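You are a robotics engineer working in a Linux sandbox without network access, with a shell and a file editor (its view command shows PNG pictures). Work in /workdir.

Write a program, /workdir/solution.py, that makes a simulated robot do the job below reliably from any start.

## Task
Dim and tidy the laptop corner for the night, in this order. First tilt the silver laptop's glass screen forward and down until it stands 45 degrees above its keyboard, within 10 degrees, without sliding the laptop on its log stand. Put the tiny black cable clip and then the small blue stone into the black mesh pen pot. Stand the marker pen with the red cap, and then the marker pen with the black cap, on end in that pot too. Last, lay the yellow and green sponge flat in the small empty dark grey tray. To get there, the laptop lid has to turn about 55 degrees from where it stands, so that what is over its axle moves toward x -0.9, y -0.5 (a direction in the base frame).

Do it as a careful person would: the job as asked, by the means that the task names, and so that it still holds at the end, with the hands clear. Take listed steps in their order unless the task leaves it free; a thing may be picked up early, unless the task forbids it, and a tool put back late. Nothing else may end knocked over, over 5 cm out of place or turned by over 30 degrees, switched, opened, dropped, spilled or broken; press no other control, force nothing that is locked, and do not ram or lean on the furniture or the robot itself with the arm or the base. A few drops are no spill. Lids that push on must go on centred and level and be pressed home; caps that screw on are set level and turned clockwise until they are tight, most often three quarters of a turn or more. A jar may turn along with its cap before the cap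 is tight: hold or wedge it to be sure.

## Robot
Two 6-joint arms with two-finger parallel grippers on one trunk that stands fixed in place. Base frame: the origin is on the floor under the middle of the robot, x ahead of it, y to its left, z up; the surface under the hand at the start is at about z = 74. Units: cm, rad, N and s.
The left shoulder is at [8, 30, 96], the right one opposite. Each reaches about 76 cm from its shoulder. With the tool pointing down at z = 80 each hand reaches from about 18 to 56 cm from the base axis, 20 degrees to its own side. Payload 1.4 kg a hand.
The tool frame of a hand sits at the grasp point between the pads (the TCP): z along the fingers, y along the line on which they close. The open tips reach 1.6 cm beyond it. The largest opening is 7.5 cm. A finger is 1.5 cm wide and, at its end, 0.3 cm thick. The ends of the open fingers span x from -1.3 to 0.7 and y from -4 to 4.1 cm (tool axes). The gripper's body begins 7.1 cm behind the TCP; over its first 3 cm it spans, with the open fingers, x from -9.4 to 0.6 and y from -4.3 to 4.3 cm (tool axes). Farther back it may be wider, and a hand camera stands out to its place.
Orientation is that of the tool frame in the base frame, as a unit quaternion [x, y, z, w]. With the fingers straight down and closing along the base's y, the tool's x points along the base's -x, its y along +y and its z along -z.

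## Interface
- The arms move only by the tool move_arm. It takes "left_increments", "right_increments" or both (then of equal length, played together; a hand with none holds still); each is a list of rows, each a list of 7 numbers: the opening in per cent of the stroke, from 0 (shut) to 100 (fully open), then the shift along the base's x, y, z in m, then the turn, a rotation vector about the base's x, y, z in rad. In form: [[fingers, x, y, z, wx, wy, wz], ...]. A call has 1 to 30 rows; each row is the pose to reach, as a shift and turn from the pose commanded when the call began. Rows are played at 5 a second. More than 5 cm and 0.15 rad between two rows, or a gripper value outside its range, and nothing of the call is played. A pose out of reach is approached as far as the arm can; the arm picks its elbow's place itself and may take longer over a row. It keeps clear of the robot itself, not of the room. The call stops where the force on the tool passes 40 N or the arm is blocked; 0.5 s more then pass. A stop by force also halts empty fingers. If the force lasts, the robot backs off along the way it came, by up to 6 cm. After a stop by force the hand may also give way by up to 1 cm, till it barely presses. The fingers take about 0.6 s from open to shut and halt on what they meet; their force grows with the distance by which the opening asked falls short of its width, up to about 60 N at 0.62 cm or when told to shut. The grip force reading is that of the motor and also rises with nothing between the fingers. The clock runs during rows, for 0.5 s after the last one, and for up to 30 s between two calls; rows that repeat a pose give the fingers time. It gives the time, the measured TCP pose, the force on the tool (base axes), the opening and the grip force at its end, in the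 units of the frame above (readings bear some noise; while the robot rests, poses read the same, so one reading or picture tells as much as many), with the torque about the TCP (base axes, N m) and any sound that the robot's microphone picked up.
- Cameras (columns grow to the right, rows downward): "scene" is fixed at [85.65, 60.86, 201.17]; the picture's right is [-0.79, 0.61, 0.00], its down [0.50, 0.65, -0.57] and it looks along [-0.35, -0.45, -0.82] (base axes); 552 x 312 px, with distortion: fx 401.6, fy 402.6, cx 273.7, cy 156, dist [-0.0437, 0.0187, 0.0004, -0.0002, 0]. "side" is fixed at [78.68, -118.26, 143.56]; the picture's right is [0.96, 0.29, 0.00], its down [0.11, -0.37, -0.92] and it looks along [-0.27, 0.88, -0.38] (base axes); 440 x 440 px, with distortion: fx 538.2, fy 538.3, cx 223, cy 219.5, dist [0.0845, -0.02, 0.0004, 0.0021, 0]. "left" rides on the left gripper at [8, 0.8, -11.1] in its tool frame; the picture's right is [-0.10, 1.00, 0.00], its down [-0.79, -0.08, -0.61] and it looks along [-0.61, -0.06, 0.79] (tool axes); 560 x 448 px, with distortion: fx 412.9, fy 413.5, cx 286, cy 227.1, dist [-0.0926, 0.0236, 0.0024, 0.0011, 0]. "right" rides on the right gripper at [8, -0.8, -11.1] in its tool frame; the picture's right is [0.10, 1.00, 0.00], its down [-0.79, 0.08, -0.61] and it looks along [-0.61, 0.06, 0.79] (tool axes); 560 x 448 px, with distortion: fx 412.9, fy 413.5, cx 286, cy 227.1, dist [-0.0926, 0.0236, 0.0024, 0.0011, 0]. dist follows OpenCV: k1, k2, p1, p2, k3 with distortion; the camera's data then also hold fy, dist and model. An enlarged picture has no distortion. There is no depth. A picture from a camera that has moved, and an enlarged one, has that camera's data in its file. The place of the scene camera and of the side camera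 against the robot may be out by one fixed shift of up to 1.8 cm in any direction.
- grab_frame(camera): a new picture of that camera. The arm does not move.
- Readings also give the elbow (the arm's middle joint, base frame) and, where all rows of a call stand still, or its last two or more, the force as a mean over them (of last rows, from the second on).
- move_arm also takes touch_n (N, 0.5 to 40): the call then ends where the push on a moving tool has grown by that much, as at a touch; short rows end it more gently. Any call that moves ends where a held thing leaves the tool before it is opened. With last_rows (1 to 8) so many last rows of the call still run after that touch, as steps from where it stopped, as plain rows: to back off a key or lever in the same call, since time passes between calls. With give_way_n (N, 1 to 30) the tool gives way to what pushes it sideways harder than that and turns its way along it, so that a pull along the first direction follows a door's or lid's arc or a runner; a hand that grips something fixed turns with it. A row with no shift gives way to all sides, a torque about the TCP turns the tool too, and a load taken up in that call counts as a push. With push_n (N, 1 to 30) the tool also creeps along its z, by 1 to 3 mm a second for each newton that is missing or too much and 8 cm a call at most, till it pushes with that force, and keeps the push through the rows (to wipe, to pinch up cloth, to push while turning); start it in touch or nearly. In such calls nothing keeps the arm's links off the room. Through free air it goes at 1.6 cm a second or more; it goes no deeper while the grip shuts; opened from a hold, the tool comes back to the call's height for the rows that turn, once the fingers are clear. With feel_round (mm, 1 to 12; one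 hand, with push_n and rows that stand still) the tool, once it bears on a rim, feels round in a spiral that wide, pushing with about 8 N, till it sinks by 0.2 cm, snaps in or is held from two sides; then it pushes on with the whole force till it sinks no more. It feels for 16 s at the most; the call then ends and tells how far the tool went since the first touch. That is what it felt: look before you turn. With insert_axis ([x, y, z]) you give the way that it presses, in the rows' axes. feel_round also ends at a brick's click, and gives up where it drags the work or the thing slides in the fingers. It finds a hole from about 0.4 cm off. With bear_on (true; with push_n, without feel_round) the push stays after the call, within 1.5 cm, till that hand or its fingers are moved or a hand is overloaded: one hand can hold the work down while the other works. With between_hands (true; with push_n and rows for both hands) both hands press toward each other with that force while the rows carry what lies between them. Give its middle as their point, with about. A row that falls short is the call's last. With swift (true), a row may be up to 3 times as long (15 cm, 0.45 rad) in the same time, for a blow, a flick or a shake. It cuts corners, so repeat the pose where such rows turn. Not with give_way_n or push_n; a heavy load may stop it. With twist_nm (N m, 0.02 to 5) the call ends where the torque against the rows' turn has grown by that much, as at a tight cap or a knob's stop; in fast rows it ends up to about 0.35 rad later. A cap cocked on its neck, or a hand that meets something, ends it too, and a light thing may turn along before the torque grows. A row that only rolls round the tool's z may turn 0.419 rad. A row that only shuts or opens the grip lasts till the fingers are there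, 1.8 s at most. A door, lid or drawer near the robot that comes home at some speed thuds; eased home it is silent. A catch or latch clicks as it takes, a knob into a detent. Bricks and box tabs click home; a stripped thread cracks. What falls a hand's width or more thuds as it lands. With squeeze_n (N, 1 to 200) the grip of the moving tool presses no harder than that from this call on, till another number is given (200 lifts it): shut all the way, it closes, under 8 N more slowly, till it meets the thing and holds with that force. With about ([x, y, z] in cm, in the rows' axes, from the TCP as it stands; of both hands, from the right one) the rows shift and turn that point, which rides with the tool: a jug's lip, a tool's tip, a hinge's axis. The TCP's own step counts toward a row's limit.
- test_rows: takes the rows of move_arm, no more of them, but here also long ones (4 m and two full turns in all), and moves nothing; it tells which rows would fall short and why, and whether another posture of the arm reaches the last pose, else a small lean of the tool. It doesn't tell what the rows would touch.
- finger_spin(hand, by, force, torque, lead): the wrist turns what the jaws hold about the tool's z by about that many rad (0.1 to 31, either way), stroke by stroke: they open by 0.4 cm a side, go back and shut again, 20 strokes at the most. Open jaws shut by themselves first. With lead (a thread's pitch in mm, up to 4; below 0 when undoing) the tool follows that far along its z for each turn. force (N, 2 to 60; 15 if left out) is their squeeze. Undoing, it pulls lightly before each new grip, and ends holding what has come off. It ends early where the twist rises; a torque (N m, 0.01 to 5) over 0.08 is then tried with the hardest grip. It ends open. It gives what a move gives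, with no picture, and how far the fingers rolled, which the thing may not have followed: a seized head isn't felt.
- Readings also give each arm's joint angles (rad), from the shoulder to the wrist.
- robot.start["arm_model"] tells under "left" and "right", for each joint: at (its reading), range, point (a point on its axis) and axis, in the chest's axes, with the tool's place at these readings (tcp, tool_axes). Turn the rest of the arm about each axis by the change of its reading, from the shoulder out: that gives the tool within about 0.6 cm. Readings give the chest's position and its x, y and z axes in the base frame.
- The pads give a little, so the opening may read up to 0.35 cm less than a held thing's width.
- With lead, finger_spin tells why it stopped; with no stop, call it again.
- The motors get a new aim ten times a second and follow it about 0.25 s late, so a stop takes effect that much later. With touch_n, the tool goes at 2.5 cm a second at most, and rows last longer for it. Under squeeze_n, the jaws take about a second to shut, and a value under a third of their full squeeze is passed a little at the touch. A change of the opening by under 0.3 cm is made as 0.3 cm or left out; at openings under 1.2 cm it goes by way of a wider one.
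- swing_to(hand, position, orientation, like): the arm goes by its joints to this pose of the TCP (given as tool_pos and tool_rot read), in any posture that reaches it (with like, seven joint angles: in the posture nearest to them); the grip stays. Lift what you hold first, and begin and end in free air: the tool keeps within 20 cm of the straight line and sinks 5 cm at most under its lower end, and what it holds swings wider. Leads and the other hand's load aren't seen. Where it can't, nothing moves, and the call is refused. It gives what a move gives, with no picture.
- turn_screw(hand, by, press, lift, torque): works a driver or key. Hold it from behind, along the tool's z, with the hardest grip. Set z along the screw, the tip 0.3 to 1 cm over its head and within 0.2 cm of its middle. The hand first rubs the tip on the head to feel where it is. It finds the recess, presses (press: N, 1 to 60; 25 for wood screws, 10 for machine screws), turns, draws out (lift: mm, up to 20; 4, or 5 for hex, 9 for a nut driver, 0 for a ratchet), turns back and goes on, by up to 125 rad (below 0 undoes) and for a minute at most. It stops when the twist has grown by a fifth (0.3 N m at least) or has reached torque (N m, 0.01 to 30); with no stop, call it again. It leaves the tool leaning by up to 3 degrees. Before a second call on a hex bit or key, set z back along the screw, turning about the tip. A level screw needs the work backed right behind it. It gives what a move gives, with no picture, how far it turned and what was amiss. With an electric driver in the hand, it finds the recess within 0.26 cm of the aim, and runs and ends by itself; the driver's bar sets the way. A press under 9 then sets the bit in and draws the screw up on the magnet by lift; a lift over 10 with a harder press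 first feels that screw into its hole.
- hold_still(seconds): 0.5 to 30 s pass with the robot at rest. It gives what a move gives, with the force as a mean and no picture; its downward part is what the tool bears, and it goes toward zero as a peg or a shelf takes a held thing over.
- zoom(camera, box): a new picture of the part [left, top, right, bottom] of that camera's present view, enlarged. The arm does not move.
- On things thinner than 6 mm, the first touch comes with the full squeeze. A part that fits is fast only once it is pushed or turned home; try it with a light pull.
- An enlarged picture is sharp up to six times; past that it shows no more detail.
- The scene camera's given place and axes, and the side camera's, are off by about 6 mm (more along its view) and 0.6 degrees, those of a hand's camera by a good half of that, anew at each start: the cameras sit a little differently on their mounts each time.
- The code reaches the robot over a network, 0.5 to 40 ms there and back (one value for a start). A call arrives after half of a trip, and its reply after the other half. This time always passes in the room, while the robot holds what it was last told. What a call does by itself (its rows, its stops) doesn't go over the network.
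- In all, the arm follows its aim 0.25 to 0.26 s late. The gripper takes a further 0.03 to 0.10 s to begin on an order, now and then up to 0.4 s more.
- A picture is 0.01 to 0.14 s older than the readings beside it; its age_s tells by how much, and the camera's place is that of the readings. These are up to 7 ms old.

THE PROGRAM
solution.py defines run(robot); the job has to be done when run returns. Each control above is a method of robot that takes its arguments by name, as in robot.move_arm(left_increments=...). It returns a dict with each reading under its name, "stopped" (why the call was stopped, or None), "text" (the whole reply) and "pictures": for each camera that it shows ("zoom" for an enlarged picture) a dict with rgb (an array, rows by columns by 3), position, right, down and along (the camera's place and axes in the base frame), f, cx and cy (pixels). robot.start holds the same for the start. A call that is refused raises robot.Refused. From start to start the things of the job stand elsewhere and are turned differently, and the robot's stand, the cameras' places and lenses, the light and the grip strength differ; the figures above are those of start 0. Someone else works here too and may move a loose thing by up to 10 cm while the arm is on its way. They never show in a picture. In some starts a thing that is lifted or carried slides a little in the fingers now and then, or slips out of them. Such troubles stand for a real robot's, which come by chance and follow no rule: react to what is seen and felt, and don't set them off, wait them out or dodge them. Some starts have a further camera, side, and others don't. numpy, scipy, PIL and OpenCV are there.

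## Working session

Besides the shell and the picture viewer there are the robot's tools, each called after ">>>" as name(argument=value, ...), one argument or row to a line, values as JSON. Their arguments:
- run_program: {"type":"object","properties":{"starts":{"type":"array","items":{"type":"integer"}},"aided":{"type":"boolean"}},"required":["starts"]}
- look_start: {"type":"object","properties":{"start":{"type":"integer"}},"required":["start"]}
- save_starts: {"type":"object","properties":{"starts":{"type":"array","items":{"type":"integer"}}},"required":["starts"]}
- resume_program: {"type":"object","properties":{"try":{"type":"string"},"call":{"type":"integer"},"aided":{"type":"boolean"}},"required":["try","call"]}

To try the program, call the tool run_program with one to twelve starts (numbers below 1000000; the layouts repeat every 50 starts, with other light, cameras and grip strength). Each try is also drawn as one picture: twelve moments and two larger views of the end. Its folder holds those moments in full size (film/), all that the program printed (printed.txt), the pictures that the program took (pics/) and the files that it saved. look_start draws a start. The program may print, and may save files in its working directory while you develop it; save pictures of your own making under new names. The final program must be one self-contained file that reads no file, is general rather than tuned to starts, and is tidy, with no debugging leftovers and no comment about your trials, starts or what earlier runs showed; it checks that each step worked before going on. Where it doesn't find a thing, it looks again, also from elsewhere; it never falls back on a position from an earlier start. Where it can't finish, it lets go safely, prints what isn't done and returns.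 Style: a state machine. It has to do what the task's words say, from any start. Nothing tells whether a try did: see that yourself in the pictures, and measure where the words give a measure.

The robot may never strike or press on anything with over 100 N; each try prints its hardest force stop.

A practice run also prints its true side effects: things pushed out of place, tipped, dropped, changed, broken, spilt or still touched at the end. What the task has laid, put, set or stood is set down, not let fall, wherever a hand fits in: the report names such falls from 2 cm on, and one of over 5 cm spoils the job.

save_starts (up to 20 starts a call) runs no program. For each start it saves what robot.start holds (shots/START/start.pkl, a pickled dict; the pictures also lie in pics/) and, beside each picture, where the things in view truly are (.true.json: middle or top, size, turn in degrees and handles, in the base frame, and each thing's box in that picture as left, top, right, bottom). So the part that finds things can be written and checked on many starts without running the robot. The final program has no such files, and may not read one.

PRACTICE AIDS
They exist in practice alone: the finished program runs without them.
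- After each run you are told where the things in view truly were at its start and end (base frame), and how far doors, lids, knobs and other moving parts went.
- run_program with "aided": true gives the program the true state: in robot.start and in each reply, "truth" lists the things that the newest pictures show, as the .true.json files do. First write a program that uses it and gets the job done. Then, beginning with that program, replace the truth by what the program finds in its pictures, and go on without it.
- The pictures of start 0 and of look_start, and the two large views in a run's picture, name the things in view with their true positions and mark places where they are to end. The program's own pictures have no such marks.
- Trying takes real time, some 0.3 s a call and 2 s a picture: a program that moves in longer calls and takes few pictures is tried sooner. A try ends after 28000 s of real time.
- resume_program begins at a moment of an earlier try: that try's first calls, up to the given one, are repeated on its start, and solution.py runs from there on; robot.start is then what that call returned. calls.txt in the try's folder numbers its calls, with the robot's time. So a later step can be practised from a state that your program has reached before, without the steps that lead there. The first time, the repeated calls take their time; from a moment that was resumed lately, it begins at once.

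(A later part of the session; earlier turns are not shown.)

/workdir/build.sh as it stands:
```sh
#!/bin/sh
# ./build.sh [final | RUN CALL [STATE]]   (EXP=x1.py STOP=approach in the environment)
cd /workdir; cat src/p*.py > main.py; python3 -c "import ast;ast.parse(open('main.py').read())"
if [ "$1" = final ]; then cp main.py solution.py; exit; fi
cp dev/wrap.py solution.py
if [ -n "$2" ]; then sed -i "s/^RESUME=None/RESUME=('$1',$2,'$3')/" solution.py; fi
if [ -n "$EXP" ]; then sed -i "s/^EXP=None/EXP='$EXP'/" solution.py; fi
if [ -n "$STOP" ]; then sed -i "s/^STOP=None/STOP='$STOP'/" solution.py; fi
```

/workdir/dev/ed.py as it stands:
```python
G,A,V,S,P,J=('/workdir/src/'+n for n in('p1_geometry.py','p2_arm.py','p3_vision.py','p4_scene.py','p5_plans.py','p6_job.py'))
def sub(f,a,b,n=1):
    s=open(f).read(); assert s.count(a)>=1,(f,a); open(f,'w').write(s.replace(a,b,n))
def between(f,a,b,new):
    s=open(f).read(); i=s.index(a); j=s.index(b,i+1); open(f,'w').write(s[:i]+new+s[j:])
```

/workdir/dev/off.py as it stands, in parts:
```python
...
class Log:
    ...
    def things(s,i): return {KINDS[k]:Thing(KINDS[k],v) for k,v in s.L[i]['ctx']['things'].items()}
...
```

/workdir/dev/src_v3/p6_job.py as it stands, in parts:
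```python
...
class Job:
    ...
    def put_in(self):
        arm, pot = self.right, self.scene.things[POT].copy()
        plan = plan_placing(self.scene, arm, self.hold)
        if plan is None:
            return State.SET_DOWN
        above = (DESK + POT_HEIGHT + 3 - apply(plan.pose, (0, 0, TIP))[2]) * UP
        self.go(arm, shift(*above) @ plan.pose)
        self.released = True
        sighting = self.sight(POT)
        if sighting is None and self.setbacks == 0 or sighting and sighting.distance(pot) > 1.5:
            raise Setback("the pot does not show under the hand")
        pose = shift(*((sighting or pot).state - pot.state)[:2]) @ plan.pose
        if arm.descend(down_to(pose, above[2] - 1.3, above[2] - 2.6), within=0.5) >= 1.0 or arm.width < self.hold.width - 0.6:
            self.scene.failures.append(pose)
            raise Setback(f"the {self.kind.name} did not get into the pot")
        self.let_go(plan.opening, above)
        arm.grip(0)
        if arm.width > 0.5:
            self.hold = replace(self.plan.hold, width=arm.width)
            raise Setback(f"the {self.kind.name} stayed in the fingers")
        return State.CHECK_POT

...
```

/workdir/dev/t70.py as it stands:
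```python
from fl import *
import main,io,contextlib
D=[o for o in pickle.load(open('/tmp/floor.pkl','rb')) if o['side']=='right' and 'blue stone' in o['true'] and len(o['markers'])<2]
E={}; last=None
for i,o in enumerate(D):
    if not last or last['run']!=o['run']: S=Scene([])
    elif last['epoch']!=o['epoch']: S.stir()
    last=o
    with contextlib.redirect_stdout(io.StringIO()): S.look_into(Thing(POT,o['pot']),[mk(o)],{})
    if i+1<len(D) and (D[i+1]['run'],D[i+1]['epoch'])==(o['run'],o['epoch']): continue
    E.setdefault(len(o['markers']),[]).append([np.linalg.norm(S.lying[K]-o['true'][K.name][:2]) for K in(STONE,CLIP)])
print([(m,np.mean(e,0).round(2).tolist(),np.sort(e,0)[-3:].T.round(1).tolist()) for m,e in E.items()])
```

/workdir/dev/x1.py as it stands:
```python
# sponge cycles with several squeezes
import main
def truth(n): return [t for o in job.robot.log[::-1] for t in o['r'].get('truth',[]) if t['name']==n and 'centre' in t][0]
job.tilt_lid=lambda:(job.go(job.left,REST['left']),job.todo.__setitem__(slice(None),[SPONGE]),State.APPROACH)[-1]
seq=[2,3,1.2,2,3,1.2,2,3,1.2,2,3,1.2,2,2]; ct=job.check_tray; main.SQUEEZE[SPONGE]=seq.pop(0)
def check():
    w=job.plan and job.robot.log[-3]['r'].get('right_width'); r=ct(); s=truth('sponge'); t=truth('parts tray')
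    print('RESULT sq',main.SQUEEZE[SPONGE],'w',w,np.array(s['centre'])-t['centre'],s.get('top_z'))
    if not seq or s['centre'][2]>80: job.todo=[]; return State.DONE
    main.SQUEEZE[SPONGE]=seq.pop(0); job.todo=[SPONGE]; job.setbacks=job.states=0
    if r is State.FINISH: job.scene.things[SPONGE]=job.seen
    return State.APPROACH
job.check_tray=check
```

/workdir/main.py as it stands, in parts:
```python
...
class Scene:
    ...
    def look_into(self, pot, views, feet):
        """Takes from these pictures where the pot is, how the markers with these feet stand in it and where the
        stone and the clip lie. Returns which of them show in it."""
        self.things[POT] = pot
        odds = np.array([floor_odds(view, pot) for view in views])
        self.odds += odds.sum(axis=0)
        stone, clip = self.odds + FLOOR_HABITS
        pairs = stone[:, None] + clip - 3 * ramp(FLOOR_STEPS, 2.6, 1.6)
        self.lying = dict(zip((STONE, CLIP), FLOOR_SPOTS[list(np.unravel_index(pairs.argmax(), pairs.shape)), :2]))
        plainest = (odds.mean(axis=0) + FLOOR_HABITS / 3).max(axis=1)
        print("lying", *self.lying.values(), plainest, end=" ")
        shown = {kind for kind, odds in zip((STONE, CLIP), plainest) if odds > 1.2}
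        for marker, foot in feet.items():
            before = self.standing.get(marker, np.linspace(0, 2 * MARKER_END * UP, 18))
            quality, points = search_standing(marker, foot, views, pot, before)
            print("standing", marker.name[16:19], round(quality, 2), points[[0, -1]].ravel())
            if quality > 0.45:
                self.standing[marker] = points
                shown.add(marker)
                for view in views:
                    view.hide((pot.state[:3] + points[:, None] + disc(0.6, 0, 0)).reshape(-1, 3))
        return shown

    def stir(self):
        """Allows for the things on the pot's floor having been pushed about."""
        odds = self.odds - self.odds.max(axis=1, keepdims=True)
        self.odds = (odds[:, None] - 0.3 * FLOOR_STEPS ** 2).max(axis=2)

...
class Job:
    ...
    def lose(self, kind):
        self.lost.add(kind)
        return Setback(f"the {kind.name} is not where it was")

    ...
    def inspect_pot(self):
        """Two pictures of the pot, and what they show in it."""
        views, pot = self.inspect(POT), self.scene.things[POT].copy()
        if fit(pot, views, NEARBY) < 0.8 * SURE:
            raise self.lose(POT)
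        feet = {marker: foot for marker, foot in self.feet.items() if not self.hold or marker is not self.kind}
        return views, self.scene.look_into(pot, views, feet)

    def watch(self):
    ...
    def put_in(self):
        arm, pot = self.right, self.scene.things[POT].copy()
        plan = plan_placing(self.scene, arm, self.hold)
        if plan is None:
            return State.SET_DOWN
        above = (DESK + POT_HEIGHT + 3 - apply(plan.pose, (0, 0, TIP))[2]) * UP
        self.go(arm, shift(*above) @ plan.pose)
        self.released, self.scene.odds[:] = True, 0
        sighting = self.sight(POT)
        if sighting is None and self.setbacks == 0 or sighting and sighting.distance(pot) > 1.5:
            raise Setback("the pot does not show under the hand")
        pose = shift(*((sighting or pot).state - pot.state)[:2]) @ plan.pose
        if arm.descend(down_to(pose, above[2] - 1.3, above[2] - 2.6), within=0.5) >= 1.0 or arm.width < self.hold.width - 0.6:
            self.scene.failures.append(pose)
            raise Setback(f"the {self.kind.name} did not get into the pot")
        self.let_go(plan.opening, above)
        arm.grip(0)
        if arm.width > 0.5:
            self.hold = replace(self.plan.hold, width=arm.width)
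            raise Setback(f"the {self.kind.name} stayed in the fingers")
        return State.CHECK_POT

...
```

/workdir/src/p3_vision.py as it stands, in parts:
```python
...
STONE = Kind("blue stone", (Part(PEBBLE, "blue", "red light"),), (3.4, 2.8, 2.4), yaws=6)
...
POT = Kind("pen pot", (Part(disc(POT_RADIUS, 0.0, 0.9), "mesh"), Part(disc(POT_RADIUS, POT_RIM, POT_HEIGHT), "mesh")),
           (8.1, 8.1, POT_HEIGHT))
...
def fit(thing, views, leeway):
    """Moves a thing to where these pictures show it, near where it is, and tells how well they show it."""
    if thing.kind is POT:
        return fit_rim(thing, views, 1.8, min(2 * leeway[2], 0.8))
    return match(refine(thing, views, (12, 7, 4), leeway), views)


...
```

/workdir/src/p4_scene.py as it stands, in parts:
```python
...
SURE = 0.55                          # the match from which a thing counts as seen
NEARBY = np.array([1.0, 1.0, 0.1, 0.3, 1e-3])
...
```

```bash
cd /workdir; cat > /tmp/e.py <<'E'
from ed import *
sub(J,'''        if fit(pot, views, NEARBY) < 0.8 * SURE:
            raise self.lose(POT)
        feet''','''        if fit(pot, views, NEARBY) < 0.8 * SURE:
            if POT not in self.sought:
                raise self.lose(POT)
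            pot = self.scene.things[POT]
        feet''')
E
PYTHONPATH=dev python3 /tmp/e.py; for k in 0.4 0.5 0.7; do sed -i -E "s/odds\[:, None\] - [0-9.]+ \* FLOOR_STEPS/odds[:, None] - $k * FLOOR_STEPS/" src/p4_scene.py; ./build.sh; (cd dev; python3 t70.py); done
```

```text
[(0, [0.39, 0.4], [[0.8, 0.8, 1.0], [0.8, 1.0, 1.5]]), (1, [0.4, 0.52], [[0.9, 1.0, 1.4], [1.1, 1.2, 4.3]])]
[(0, [0.39, 0.4], [[0.8, 0.8, 1.0], [0.8, 1.0, 1.5]]), (1, [0.39, 0.53], [[0.9, 1.0, 1.4], [1.1, 1.2, 4.3]])]
[(0, [0.39, 0.4], [[0.8, 0.8, 1.0], [0.8, 1.0, 1.5]]), (1, [0.39, 0.53], [[0.9, 1.0, 1.4], [1.1, 1.2, 4.3]])]
```

```bash
cd /workdir; sed -i -E "s/odds\[:, None\] - [0-9.]+ \* FLOOR_STEPS/odds[:, None] - 0.3 * FLOOR_STEPS/" src/p4_scene.py; ./build.sh; cd dev; sed -i "s/ and 'blue stone' in o\['true'\] and len/ and 'cable clip' in o['true'] and o['held']!='cable clip' and len/; s/    last=o$/    last=o\n    if 'blue stone' not in o['true']:\n        with contextlib.redirect_stdout(io.StringIO()): S.look_into(Thing(POT,o['pot']),[mk(o)],{})\n        S.odds[0]=0; continue/" t70.py; cat >> t70.py <<'E'
E
sed -i "s/^print(\[/    if max(E[len(o['markers'])][-1])>1.3: print(o['run'],o['epoch'],S.lying.values(),o['true'])\nprint([/" t70.py; python3 t70.py
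```

```text
032_start17 2 dict_values([array([2.25, 1.25]), array([-0.25,  1.  ])]) {'cable clip': array([ 0.6,  0.7,  1.2, 32. ]), 'blue stone': array([  0.8,   0.8,   3.2, -78. ])}
032_start17 3 dict_values([array([1.75, 2.25]), array([-0.5 ,  1.25])]) {'cable clip': array([ 0.3,  1.2,  1.2, 30. ]), 'blue stone': array([  0.5,   1.6,   3.2, -77. ])}
035_start36 8 dict_values([array([ 1.  , -0.75]), array([-2.  , -1.25])]) {'cable clip': array([ -1.1,  -2.2,   1.5, 108. ]), 'blue stone': array([   1.3,    0. ,    1.8, -114. ])}
[(0, [0.4, 0.39], [[0.8, 0.8, 1.5], [0.8, 0.8, 0.9]]), (1, [0.39, 0.44], [[0.8, 0.9, 1.4], [1.0, 1.1, 1.3]])]
```

```bash
cd /workdir; cat > /tmp/e.py <<'E'
from ed import *
sub(J,'''        self.released, self.scene.odds[:] = True, 0
''','''        self.released = True
        self.scene.stir()
''')
sub(S,'''        self.odds += odds.sum(axis=0)
''','''        self.odds += odds.sum(axis=0) * [[STONE not in self.things], [1]]
''')
E
PYTHONPATH=dev python3 /tmp/e.py; ./build.sh
```

```text
(no output)
```

>>> run_program(
  starts=[36,0,1,4,12,53],
  aided=true,
)

```text
start 36: the program ran to its end; ended at 490 s after 183 calls; force stops 0; side effects: none; picture: runs/036_start36/film.png
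truly, at the start (base frame, cm): laptop lid middle [59.0, 22.9, 95.8], turned to 100.1 degrees (shut 0.0, open 125.0); cable clip middle [41.2, -21.2, 75.1], turned 171.0 degrees; pen pot middle [57.2, -14.5, 78.9], turned -6.0 degrees; blue stone middle [41.5, -15.4, 75.2], turned -129.0 degrees; marker pen middle [38.8, -35.1, 74.9], turned -65.0 degrees; pen pot top [57.2, -14.5, 74.4], turned -6.0 degrees; marker pen middle [47.0, -15.8, 74.9], turned -95.0 degrees; sponge middle [29.9, -15.8, 75.6]; parts tray top [56.3, -29.4, 74.3], turned 79.0 degrees; laptop control key middle [39.7, 27.0, 84.2], slid to -0.0 (shut 0.0, open 0.2); laptop shift key middle [42.1, 27.1, 84.2], slid to -0.0 (shut 0.0, open 0.2); laptop caps key middle [43.5, 29.2, 84.2], slid to -0.0 (shut 0.0, open 0.2); laptop function key middle [40.8, 25.1, 84.2], slid to -0.0 (shut 0.0, open 0.2); laptop a key middle [44.6, 27.3, 84.2], slid to -0.0 (shut 0.0, open 0.2); laptop tab key middle [45.3, 30.2, 84.2], slid to -0.0 (shut 0.0, open 0.2); laptop q key middle [46.4, 28.3, 84.2], slid to -0.0 (shut 0.0, open 0.2)
truly, at the end (base frame, cm): laptop lid middle [50.8, 18.2, 93.1], turned to 48.4 degrees (shut 0.0, open 125.0); cable clip middle [55.9, -16.5, 75.5], turned -51.0 degrees; pen pot middle [57.7, -14.8, 78.9], turned -7.0 degrees; blue stone middle [59.1, -15.4, 75.8], turned -36.0 degrees; marker pen middle [58.5, -14.9, 80.6], turned 131.0 degrees; pen pot top [57.7, -14.8, 74.4], turned -7.0 degrees; marker pen middle [55.5, -14.3, 81.1], turned 21.0 degrees; sponge middle [55.9, -29.2, 76.0]; parts tray top [56.3, -29.4, 74.3], turned 79.0 degrees; laptop control key middle [39.7, 27.0, 84.2], slid to -0.0 (shut 0.0, open 0.2); laptop shift key middle [42.1, 27.1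, 84.2], slid to -0.0 (shut 0.0, open 0.2); computer mouse middle [41.5, -58.1, 76.1], turned -92.0 degrees; computer mouse scroll wheel middle [44.2, -57.9, 76.7], turned to -0.0 degrees (shut 0.0, open 360.0); charging pad middle [51.2, -50.0, 74.5], turned -90.0 degrees; parts tray middle [56.3, -29.4, 74.8], turned 79.0 degrees; laptop space key middle [45.7, 16.6, 84.2], slid to -0.0 (shut 0.0, open 0.2)
truly, parts that move: laptop lid turns from 0 (shut) to 125 (open) degrees: 100.1 at the start, 48.4 to 100.1 on the way, 48.4 at the end; laptop control key slides from 0 (shut) to 2 (open) mm: -0 at the start, -0 to -0 on the way, -0 at the end; laptop shift key slides from 0 (shut) to 2 (open) mm: -0 at the start, -0 to -0 on the way, -0 at the end; laptop caps key slides from 0 (shut) to 2 (open) mm: -0 at the start, -0 to -0 on the way, -0 at the end; laptop function key slides from 0 (shut) to 2 (open) mm: -0 at the start, -0 to -0 on the way, -0 at the end; laptop a key slides from 0 (shut) to 2 (open) mm: -0 at the start, -0 to -0 on the way, -0 at the end; laptop tab key slides from 0 (shut) to 2 (open) mm: -0 at the start, -0 to -0 on the way, -0 at the end; laptop q key slides from 0 (shut) to 2 (open) mm: -0 at the start, -0 to -0 on the way, -0 at the end
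{'OPENBLAS_NUM_THREADS': '1', 'OMP_NUM_THREADS': '1'} 2
cpu 100 calls 184 MB 425

start 0: the program ran to its end; ended at 515 s after 190 calls; force stops 0; side effects: none; picture: runs/036_start0/film.png
truly, at the start (base frame, cm): laptop lid middle [59.0, 22.9, 95.8], turned to 100.1 degrees (shut 0.0, open 125.0); cable clip middle [33.7, -32.7, 75.1], turned 128.0 degrees; pen pot middle [57.4, -14.1, 78.9], turned 97.0 degrees; blue stone middle [41.6, -8.6, 75.2], turned 84.0 degrees; marker pen middle [46.5, -32.9, 74.9], turned -79.0 degrees; pen pot top [57.4, -14.1, 74.4], turned 97.0 degrees; marker pen middle [48.6, -14.6, 74.9], turned 90.0 degrees; sponge middle [33.1, -13.3, 75.6]; parts tray top [55.6, -32.6, 74.3], turned -84.0 degrees; laptop control key middle [39.7, 27.0, 84.2], slid to -0.0 (shut 0.0, open 0.2); laptop caps key middle [43.5, 29.2, 84.2], slid to -0.0 (shut 0.0, open 0.2); laptop shift key middle [42.1, 27.1, 84.2], slid to -0.0 (shut 0.0, open 0.2); laptop function key middle [40.8, 25.1, 84.2], slid to -0.0 (shut 0.0, open 0.2); laptop tab key middle [45.3, 30.2, 84.2], slid to -0.0 (shut 0.0, open 0.2); laptop a key middle [44.6, 27.3, 84.2], slid to -0.0 (shut 0.0, open 0.2); laptop q key middle [46.4, 28.3, 84.2], slid to -0.0 (shut 0.0, open 0.2)
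truly, at the end (base frame, cm): laptop lid middle [50.3, 17.9, 92.6], turned to 44.7 degrees (shut 0.0, open 125.0); cable clip middle [56.0, -14.9, 75.2], turned 177.0 degrees; pen pot middle [57.8, -13.8, 78.9], turned 95.0 degrees; blue stone middle [58.7, -15.2, 75.8], turned -3.0 degrees; marker pen middle [58.8, -11.9, 81.2], turned 69.0 degrees; pen pot top [57.8, -13.8, 74.4], turned 95.0 degrees; marker pen middle [55.9, -12.3, 81.1], turned 13.0 degrees; sponge middle [55.3, -32.7, 76.0]; parts tray top [55.5, -32.6, 74.3], turned -84.0 degrees; laptop shift key middle [42.1, 27.1, 84.2], slid to -0.0 (shut 0.0, open 0.2); computer mouse middle [41.5, -58.1, 76.1], turned -92.0 degrees; computer mouse scroll wheel middle [44.2, -57.9, 76.7], turned to -0.0 degrees (shut 0.0, open 360.0); charging pad middle [51.2, -50.0, 74.5], turned -90.0 degrees; laptop x key middle [44.9, 22.4, 84.2], slid to -0.0 (shut 0.0, open 0.2); parts tray middle [55.5, -32.6, 74.8], turned -84.0 degrees; laptop space key middle [45.7, 16.6, 84.2], slid to -0.0 (shut 0.0, open 0.2)
truly, parts that move: laptop lid turns from 0 (shut) to 125 (open) degrees: 100.1 at the start, 44.7 to 100.1 on the way, 44.7 at the end; laptop control key slides from 0 (shut) to 2 (open) mm: -0 at the start, -0 to -0 on the way, -0 at the end; laptop caps key slides from 0 (shut) to 2 (open) mm: -0 at the start, -0 to -0 on the way, -0 at the end; laptop shift key slides from 0 (shut) to 2 (open) mm: -0 at the start, -0 to -0 on the way, -0 at the end; laptop function key slides from 0 (shut) to 2 (open) mm: -0 at the start, -0 to -0 on the way, -0 at the end; laptop tab key slides from 0 (shut) to 2 (open) mm: -0 at the start, -0 to -0 on the way, -0 at the end; laptop a key slides from 0 (shut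) to 2 (open) mm: -0 at the start, -0 to -0 on the way, -0 at the end; laptop q key slides from 0 (shut) to 2 (open) mm: -0 at the start, -0 to -0 on the way, -0 at the end
{'OPENBLAS_NUM_THREADS': '1', 'OMP_NUM_THREADS': '1'} 2
Setback in APPROACH: the marker with the red cap is not where it was
cpu 109 calls 191 MB 438

start 1: the program ran to its end; ended at 616 s after 241 calls; force stops 0; side effects: sponge doesn't lie flat; picture: runs/036_start1/film.png
truly, at the start (base frame, cm): laptop lid middle [59.0, 22.9, 95.8], turned to 100.1 degrees (shut 0.0, open 125.0); cable clip middle [32.4, -33.3, 75.1], turned 166.0 degrees; pen pot middle [55.2, -15.9, 78.9], turned 16.0 degrees; blue stone middle [29.0, -19.5, 75.2], turned 29.0 degrees; marker pen middle [42.4, -33.8, 74.9], turned 54.0 degrees; pen pot top [55.2, -15.9, 74.4], turned 16.0 degrees; marker pen middle [46.0, -15.0, 74.9], turned -90.0 degrees; sponge middle [37.8, -14.9, 75.6]; parts tray top [56.6, -30.5, 74.3], turned -97.0 degrees; laptop control key middle [39.7, 27.0, 84.2], slid to -0.0 (shut 0.0, open 0.2); laptop shift key middle [42.1, 27.1, 84.2], slid to -0.0 (shut 0.0, open 0.2); laptop caps key middle [43.5, 29.2, 84.2], slid to -0.0 (shut 0.0, open 0.2); laptop function key middle [40.8, 25.1, 84.2], slid to -0.0 (shut 0.0, open 0.2); laptop a key middle [44.6, 27.3, 84.2], slid to -0.0 (shut 0.0, open 0.2); laptop tab key middle [45.3, 30.2, 84.2], slid to -0.0 (shut 0.0, open 0.2); laptop z key middle [43.8, 24.3, 84.2], slid to -0.0 (shut 0.0, open 0.2)
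truly, at the end (base frame, cm): laptop lid middle [50.3, 17.9, 92.6], turned to 44.0 degrees (shut 0.0, open 125.0); cable clip middle [54.1, -15.2, 75.1], turned 161.0 degrees; pen pot middle [56.1, -15.3, 78.9], turned 16.0 degrees; blue stone middle [57.4, -16.5, 75.6], turned -82.0 degrees; marker pen middle [56.6, -13.2, 81.2], turned 69.0 degrees; pen pot top [56.1, -15.3, 74.4], turned 16.0 degrees; marker pen middle [55.1, -17.4, 81.1], turned 41.0 degrees; sponge middle [50.4, -30.1, 76.7]; parts tray top [56.6, -30.5, 74.3], turned -97.0 degrees; computer mouse middle [41.5, -58.1, 76.1], turned -92.0 degrees; computer mouse scroll wheel middle [44.2, -57.9, 76.7], turned to -0.0 degrees (shut 0.0, open 360.0); charging pad middle [51.2, -50.0, 74.5], turned -90.0 degrees; parts tray middle [56.6, -30.5, 74.8], turned -97.0 degrees; laptop f key middle [47.8, 21.6, 84.2], slid to -0.0 (shut 0.0, open 0.2); laptop v key middle [47.1, 18.6, 84.2], slid to -0.0 (shut 0.0, open 0.2); laptop g key middle [48.9, 19.7, 84.2], slid to -0.0 (shut 0.0, open 0.2)
truly, parts that move: laptop lid turns from 0 (shut) to 125 (open) degrees: 100.1 at the start, 44 to 100.1 on the way, 44 at the end; laptop control key slides from 0 (shut) to 2 (open) mm: -0 at the start, -0 to -0 on the way, -0 at the end; laptop shift key slides from 0 (shut) to 2 (open) mm: -0 at the start, -0 to -0 on the way, -0 at the end; laptop caps key slides from 0 (shut) to 2 (open) mm: -0 at the start, -0 to -0 on the way, -0 at the end; laptop function key slides from 0 (shut) to 2 (open) mm: -0 at the start, -0 to -0 on the way, -0 at the end; laptop a key slides from 0 (shut) to 2 (open) mm: -0 at the start, -0 to -0 on the way, -0 at the end; laptop tab key slides from 0 (shut) to 2 (open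) mm: -0 at the start, -0 to -0 on the way, -0 at the end; laptop z key slides from 0 (shut) to 2 (open) mm: -0 at the start, -0 to -0 on the way, -0 at the end
{'OPENBLAS_NUM_THREADS': '1', 'OMP_NUM_THREADS': '1'} 2
Setback in GRASP: the fingers did not get round the blue stone
Setback in CHECK_TRAY: the sponge does not show in the tray
Setback in SEARCH: not to be found: sponge
Setback in SEARCH: not to be found: sponge
[239 t609] finish Not done: lay the sponge in the tray.
cpu 135 calls 242 MB 459

start 4: the program ran to its end; ended at 623 s after 228 calls; force stops 0; side effects: none; picture: runs/036_start4/film.png
truly, at the start (base frame, cm): laptop lid middle [59.0, 27.9, 95.8], turned to 100.1 degrees (shut 0.0, open 125.0); cable clip middle [34.2, -19.5, 75.1], turned -96.0 degrees; pen pot middle [55.4, -9.0, 78.9], turned 78.0 degrees; blue stone middle [42.9, -8.3, 75.2], turned 22.0 degrees; marker pen middle [35.6, -30.4, 74.9], turned 143.0 degrees; pen pot top [55.4, -9.0, 74.4], turned 78.0 degrees; marker pen middle [47.6, -15.3, 74.9], turned 88.0 degrees; sponge middle [31.6, -10.1, 75.6]; parts tray top [56.0, -22.0, 74.3], turned -90.0 degrees; laptop function key middle [40.8, 30.1, 84.2], slid to -0.0 (shut 0.0, open 0.2); laptop control key middle [39.7, 32.0, 84.2], slid to -0.0 (shut 0.0, open 0.2); laptop alt key middle [41.9, 28.2, 84.2], slid to -0.0 (shut 0.0, open 0.2); laptop shift key middle [42.1, 32.1, 84.2], slid to -0.0 (shut 0.0, open 0.2); laptop z key middle [43.8, 29.3, 84.2], slid to -0.0 (shut 0.0, open 0.2); laptop a key middle [44.6, 32.3, 84.2], slid to -0.0 (shut 0.0, open 0.2); laptop caps key middle [43.5, 34.2, 84.2], slid to -0.0 (shut 0.0, open 0.2)
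truly, at the end (base frame, cm): laptop lid middle [50.6, 23.1, 92.9], turned to 46.4 degrees (shut 0.0, open 125.0); cable clip middle [53.9, -7.3, 75.1], turned 110.0 degrees; pen pot middle [55.7, -8.2, 78.9], turned 78.0 degrees; blue stone middle [57.5, -9.1, 75.8], turned 65.0 degrees; marker pen middle [57.1, -6.6, 81.1], turned -160.0 degrees; pen pot top [55.7, -8.2, 74.4], turned 78.0 degrees; marker pen middle [54.7, -9.7, 81.1], turned 6.0 degrees; sponge middle [57.2, -22.1, 76.0]; parts tray top [57.7, -22.3, 74.3], turned -97.0 degrees; laptop control key middle [39.7, 32.0, 84.2], slid to -0.0 (shut 0.0, open 0.2); laptop shift key middle [42.1, 32.1, 84.2], slid to -0.0 (shut 0.0, open 0.2); laptop function key middle [40.8, 30.1, 84.2], slid to -0.0 (shut 0.0, open 0.2); laptop alt key middle [41.9, 28.2, 84.2], slid to -0.0 (shut 0.0, open 0.2); laptop z key middle [43.8, 29.3, 84.2], slid to -0.0 (shut 0.0, open 0.2); computer mouse middle [41.5, -53.1, 76.1], turned -92.0 degrees; laptop s key middle [45.6, 30.4, 84.2], slid to -0.0 (shut 0.0, open 0.2)
truly, parts that move: laptop lid turns from 0 (shut) to 125 (open) degrees: 100.1 at the start, 46.4 to 100.1 on the way, 46.4 at the end; laptop function key slides from 0 (shut) to 2 (open) mm: -0 at the start, -0 to -0 on the way, -0 at the end; laptop control key slides from 0 (shut) to 2 (open) mm: -0 at the start, -0 to -0 on the way, -0 at the end; laptop alt key slides from 0 (shut) to 2 (open) mm: -0 at the start, -0 to -0 on the way, -0 at the end; laptop shift key slides from 0 (shut) to 2 (open) mm: -0 at the start, -0 to -0 on the way, -0 at the end; laptop z key slides from 0 (shut) to 2 (open) mm: -0 at the start, -0 to -0 on the way, -0 at the end; laptop a key slides from 0 (shut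) to 2 (open) mm: -0 at the start, -0 to -0 on the way, -0 at the end; laptop caps key slides from 0 (shut) to 2 (open) mm: -0 at the start, -0 to -0 on the way, -0 at the end
{'OPENBLAS_NUM_THREADS': '1', 'OMP_NUM_THREADS': '1'} 2
Setback in CHECK_POT: the cable clip lies beside the pot
Setback in APPROACH: there is no way to take the cable clip
Setback in APPROACH: the marker with the red cap is not where it was
cpu 146 calls 229 MB 481

start 12: the program ran to its end; ended at 517 s after 204 calls; force stops 0; side effects: none; picture: runs/036_start12/film.png
truly, at the start (base frame, cm): laptop lid middle [64.0, 27.9, 95.8], turned to 100.1 degrees (shut 0.0, open 125.0); cable clip middle [42.0, -32.0, 75.1], turned -32.0 degrees; pen pot middle [62.0, -7.0, 78.9], turned -90.0 degrees; blue stone middle [45.4, -15.0, 75.2], turned 16.0 degrees; marker pen middle [48.0, -32.4, 74.9], turned 101.0 degrees; pen pot top [62.0, -7.0, 74.4], turned -90.0 degrees; marker pen middle [59.0, -15.7, 74.9], turned -176.0 degrees; sponge middle [36.7, -23.3, 75.6]; parts tray top [59.8, -26.4, 74.3], turned 88.0 degrees; laptop control key middle [44.7, 32.0, 84.2], slid to -0.0 (shut 0.0, open 0.2); laptop function key middle [45.8, 30.1, 84.2], slid to -0.0 (shut 0.0, open 0.2); laptop alt key middle [46.9, 28.2, 84.2], slid to -0.0 (shut 0.0, open 0.2); laptop shift key middle [47.1, 32.1, 84.2], slid to -0.0 (shut 0.0, open 0.2); laptop z key middle [48.8, 29.3, 84.2], slid to -0.0 (shut 0.0, open 0.2); laptop caps key middle [48.5, 34.2, 84.2], slid to -0.0 (shut 0.0, open 0.2); laptop a key middle [49.6, 32.3, 84.2], slid to -0.0 (shut 0.0, open 0.2)
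truly, at the end (base frame, cm): laptop lid middle [55.1, 22.8, 92.4], turned to 42.7 degrees (shut 0.0, open 125.0); cable clip middle [60.2, -6.2, 75.2], turned 172.0 degrees; pen pot middle [62.2, -7.0, 78.9], turned -91.0 degrees; blue stone middle [64.1, -7.6, 75.6], turned 11.0 degrees; marker pen middle [63.3, -5.1, 81.2], turned 34.0 degrees; pen pot top [62.2, -7.0, 74.4], turned -91.0 degrees; marker pen middle [60.9, -8.4, 81.1], turned 17.0 degrees; sponge middle [59.4, -26.5, 76.0]; parts tray top [59.8, -26.4, 74.3], turned 88.0 degrees; laptop shift key middle [47.1, 32.1, 84.2], slid to -0.0 (shut 0.0, open 0.2); computer mouse middle [46.5, -53.1, 76.1], turned -92.0 degrees; computer mouse scroll wheel middle [49.2, -52.9, 76.7], turned to -0.0 degrees (shut 0.0, open 360.0); charging pad middle [56.2, -45.0, 74.5], turned -90.0 degrees; laptop space key middle [50.7, 21.6, 84.2], slid to -0.0 (shut 0.0, open 0.2); parts tray middle [59.8, -26.4, 74.8], turned 88.0 degrees; laptop middle [52.9, 19.5, 83.5], turned -60.0 degrees
truly, parts that move: laptop lid turns from 0 (shut) to 125 (open) degrees: 100.1 at the start, 42.7 to 100.1 on the way, 42.7 at the end; laptop control key slides from 0 (shut) to 2 (open) mm: -0 at the start, -0 to -0 on the way, -0 at the end; laptop function key slides from 0 (shut) to 2 (open) mm: -0 at the start, -0 to -0 on the way, -0 at the end; laptop alt key slides from 0 (shut) to 2 (open) mm: -0 at the start, -0 to -0 on the way, -0 at the end; laptop shift key slides from 0 (shut) to 2 (open) mm: -0 at the start, -0 to -0 on the way, -0 at the end; laptop z key slides from 0 (shut) to 2 (open) mm: -0 at the start, -0 to -0 on the way, -0 at the end; laptop caps key slides from 0 (shut) to 2 (open) mm: -0 at the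 start, -0 to -0 on the way, -0 at the end; laptop a key slides from 0 (shut) to 2 (open) mm: -0 at the start, -0 to -0 on the way, -0 at the end
{'OPENBLAS_NUM_THREADS': '1', 'OMP_NUM_THREADS': '1'} 2
Setback in TILT_LID: the lid is out of reach
cpu 116 calls 205 MB 445

start 53: the program ran to its end; ended at 563 s after 212 calls; force stops 0; side effects: none; picture: runs/036_start53/film.png
truly, at the start (base frame, cm): laptop lid middle [59.0, 22.9, 95.8], turned to 100.1 degrees (shut 0.0, open 125.0); cable clip middle [31.6, -26.6, 75.1], turned -110.0 degrees; pen pot middle [55.1, -14.0, 78.9], turned 82.0 degrees; blue stone middle [28.3, -17.2, 75.2], turned 176.0 degrees; marker pen middle [41.8, -37.0, 74.9], turned 63.0 degrees; pen pot top [55.1, -14.0, 74.4], turned 82.0 degrees; marker pen middle [38.9, -8.4, 74.9], turned -4.0 degrees; sponge middle [37.0, -16.9, 75.6]; parts tray top [56.0, -27.0, 74.3], turned -90.0 degrees; laptop control key middle [39.7, 27.0, 84.2], slid to -0.0 (shut 0.0, open 0.2); laptop shift key middle [42.1, 27.1, 84.2], slid to -0.0 (shut 0.0, open 0.2); laptop caps key middle [43.5, 29.2, 84.2], slid to -0.0 (shut 0.0, open 0.2); laptop function key middle [40.8, 25.1, 84.2], slid to -0.0 (shut 0.0, open 0.2); laptop a key middle [44.6, 27.3, 84.2], slid to -0.0 (shut 0.0, open 0.2); laptop tab key middle [45.3, 30.2, 84.2], slid to -0.0 (shut 0.0, open 0.2); laptop q key middle [46.4, 28.3, 84.2], slid to -0.0 (shut 0.0, open 0.2)
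truly, at the end (base frame, cm): laptop lid middle [50.6, 18.1, 93.0], turned to 46.9 degrees (shut 0.0, open 125.0); cable clip middle [53.1, -13.5, 75.2], turned -133.0 degrees; pen pot middle [55.2, -13.3, 78.9], turned 79.0 degrees; blue stone middle [57.4, -12.8, 75.6], turned 80.0 degrees; marker pen middle [55.4, -11.0, 81.1], turned -116.0 degrees; pen pot top [55.2, -13.3, 74.4], turned 79.0 degrees; marker pen middle [54.7, -14.9, 81.1], turned 42.0 degrees; sponge middle [55.6, -27.2, 76.0]; parts tray top [56.0, -27.0, 74.3], turned -90.0 degrees; computer mouse middle [41.5, -58.1, 76.1], turned -92.0 degrees; computer mouse scroll wheel middle [44.2, -57.9, 76.7], turned to -0.0 degrees (shut 0.0, open 360.0); charging pad middle [51.2, -50.0, 74.5], turned -90.0 degrees; parts tray middle [56.0, -27.0, 74.8], turned -90.0 degrees; laptop space key middle [45.7, 16.6, 84.2], slid to -0.0 (shut 0.0, open 0.2); laptop middle [47.9, 14.5, 83.5], turned -60.0 degrees; laptop h key middle [50.0, 17.8, 84.2], slid to -0.0 (shut 0.0, open 0.2)
truly, parts that move: laptop lid turns from 0 (shut) to 125 (open) degrees: 100.1 at the start, 46.9 to 100.1 on the way, 46.9 at the end; laptop control key slides from 0 (shut) to 2 (open) mm: -0 at the start, -0 to -0 on the way, -0 at the end; laptop shift key slides from 0 (shut) to 2 (open) mm: -0 at the start, -0 to -0 on the way, -0 at the end; laptop caps key slides from 0 (shut) to 2 (open) mm: -0 at the start, -0 to -0 on the way, -0 at the end; laptop function key slides from 0 (shut) to 2 (open) mm: -0 at the start, -0 to -0 on the way, -0 at the end; laptop a key slides from 0 (shut) to 2 (open) mm: -0 at the start, -0 to -0 on the way, -0 at the end; laptop tab key slides from 0 (shut) to 2 (open) mm: -0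 at the start, -0 to -0 on the way, -0 at the end; laptop q key slides from 0 (shut) to 2 (open) mm: -0 at the start, -0 to -0 on the way, -0 at the end
{'OPENBLAS_NUM_THREADS': '1', 'OMP_NUM_THREADS': '1'} 2
Setback in GRASP: the fingers did not get round the blue stone
Setback in GRASP: the fingers did not get round the blue stone
cpu 131 calls 213 MB 445
```

```bash
cd /workdir; ls; ls runs | tail -20; wc -l src/*.py
```

```text
__pycache__
build.sh
dev
main.py
pics
runs
shots
solution.py
src
start0
view
032_start6
033_start14
034_start24
034_start25
034_start26
034_start29
034_start31
034_start34
035_start31
035_start34
035_start35
035_start36
035_start37
035_start39
036_start0
036_start1
036_start12
036_start36
036_start4
036_start53
   117 src/p1_geometry.py
   240 src/p2_arm.py
   604 src/p3_vision.py
   218 src/p4_scene.py
   446 src/p5_plans.py
   521 src/p6_job.py
  2146 total
```

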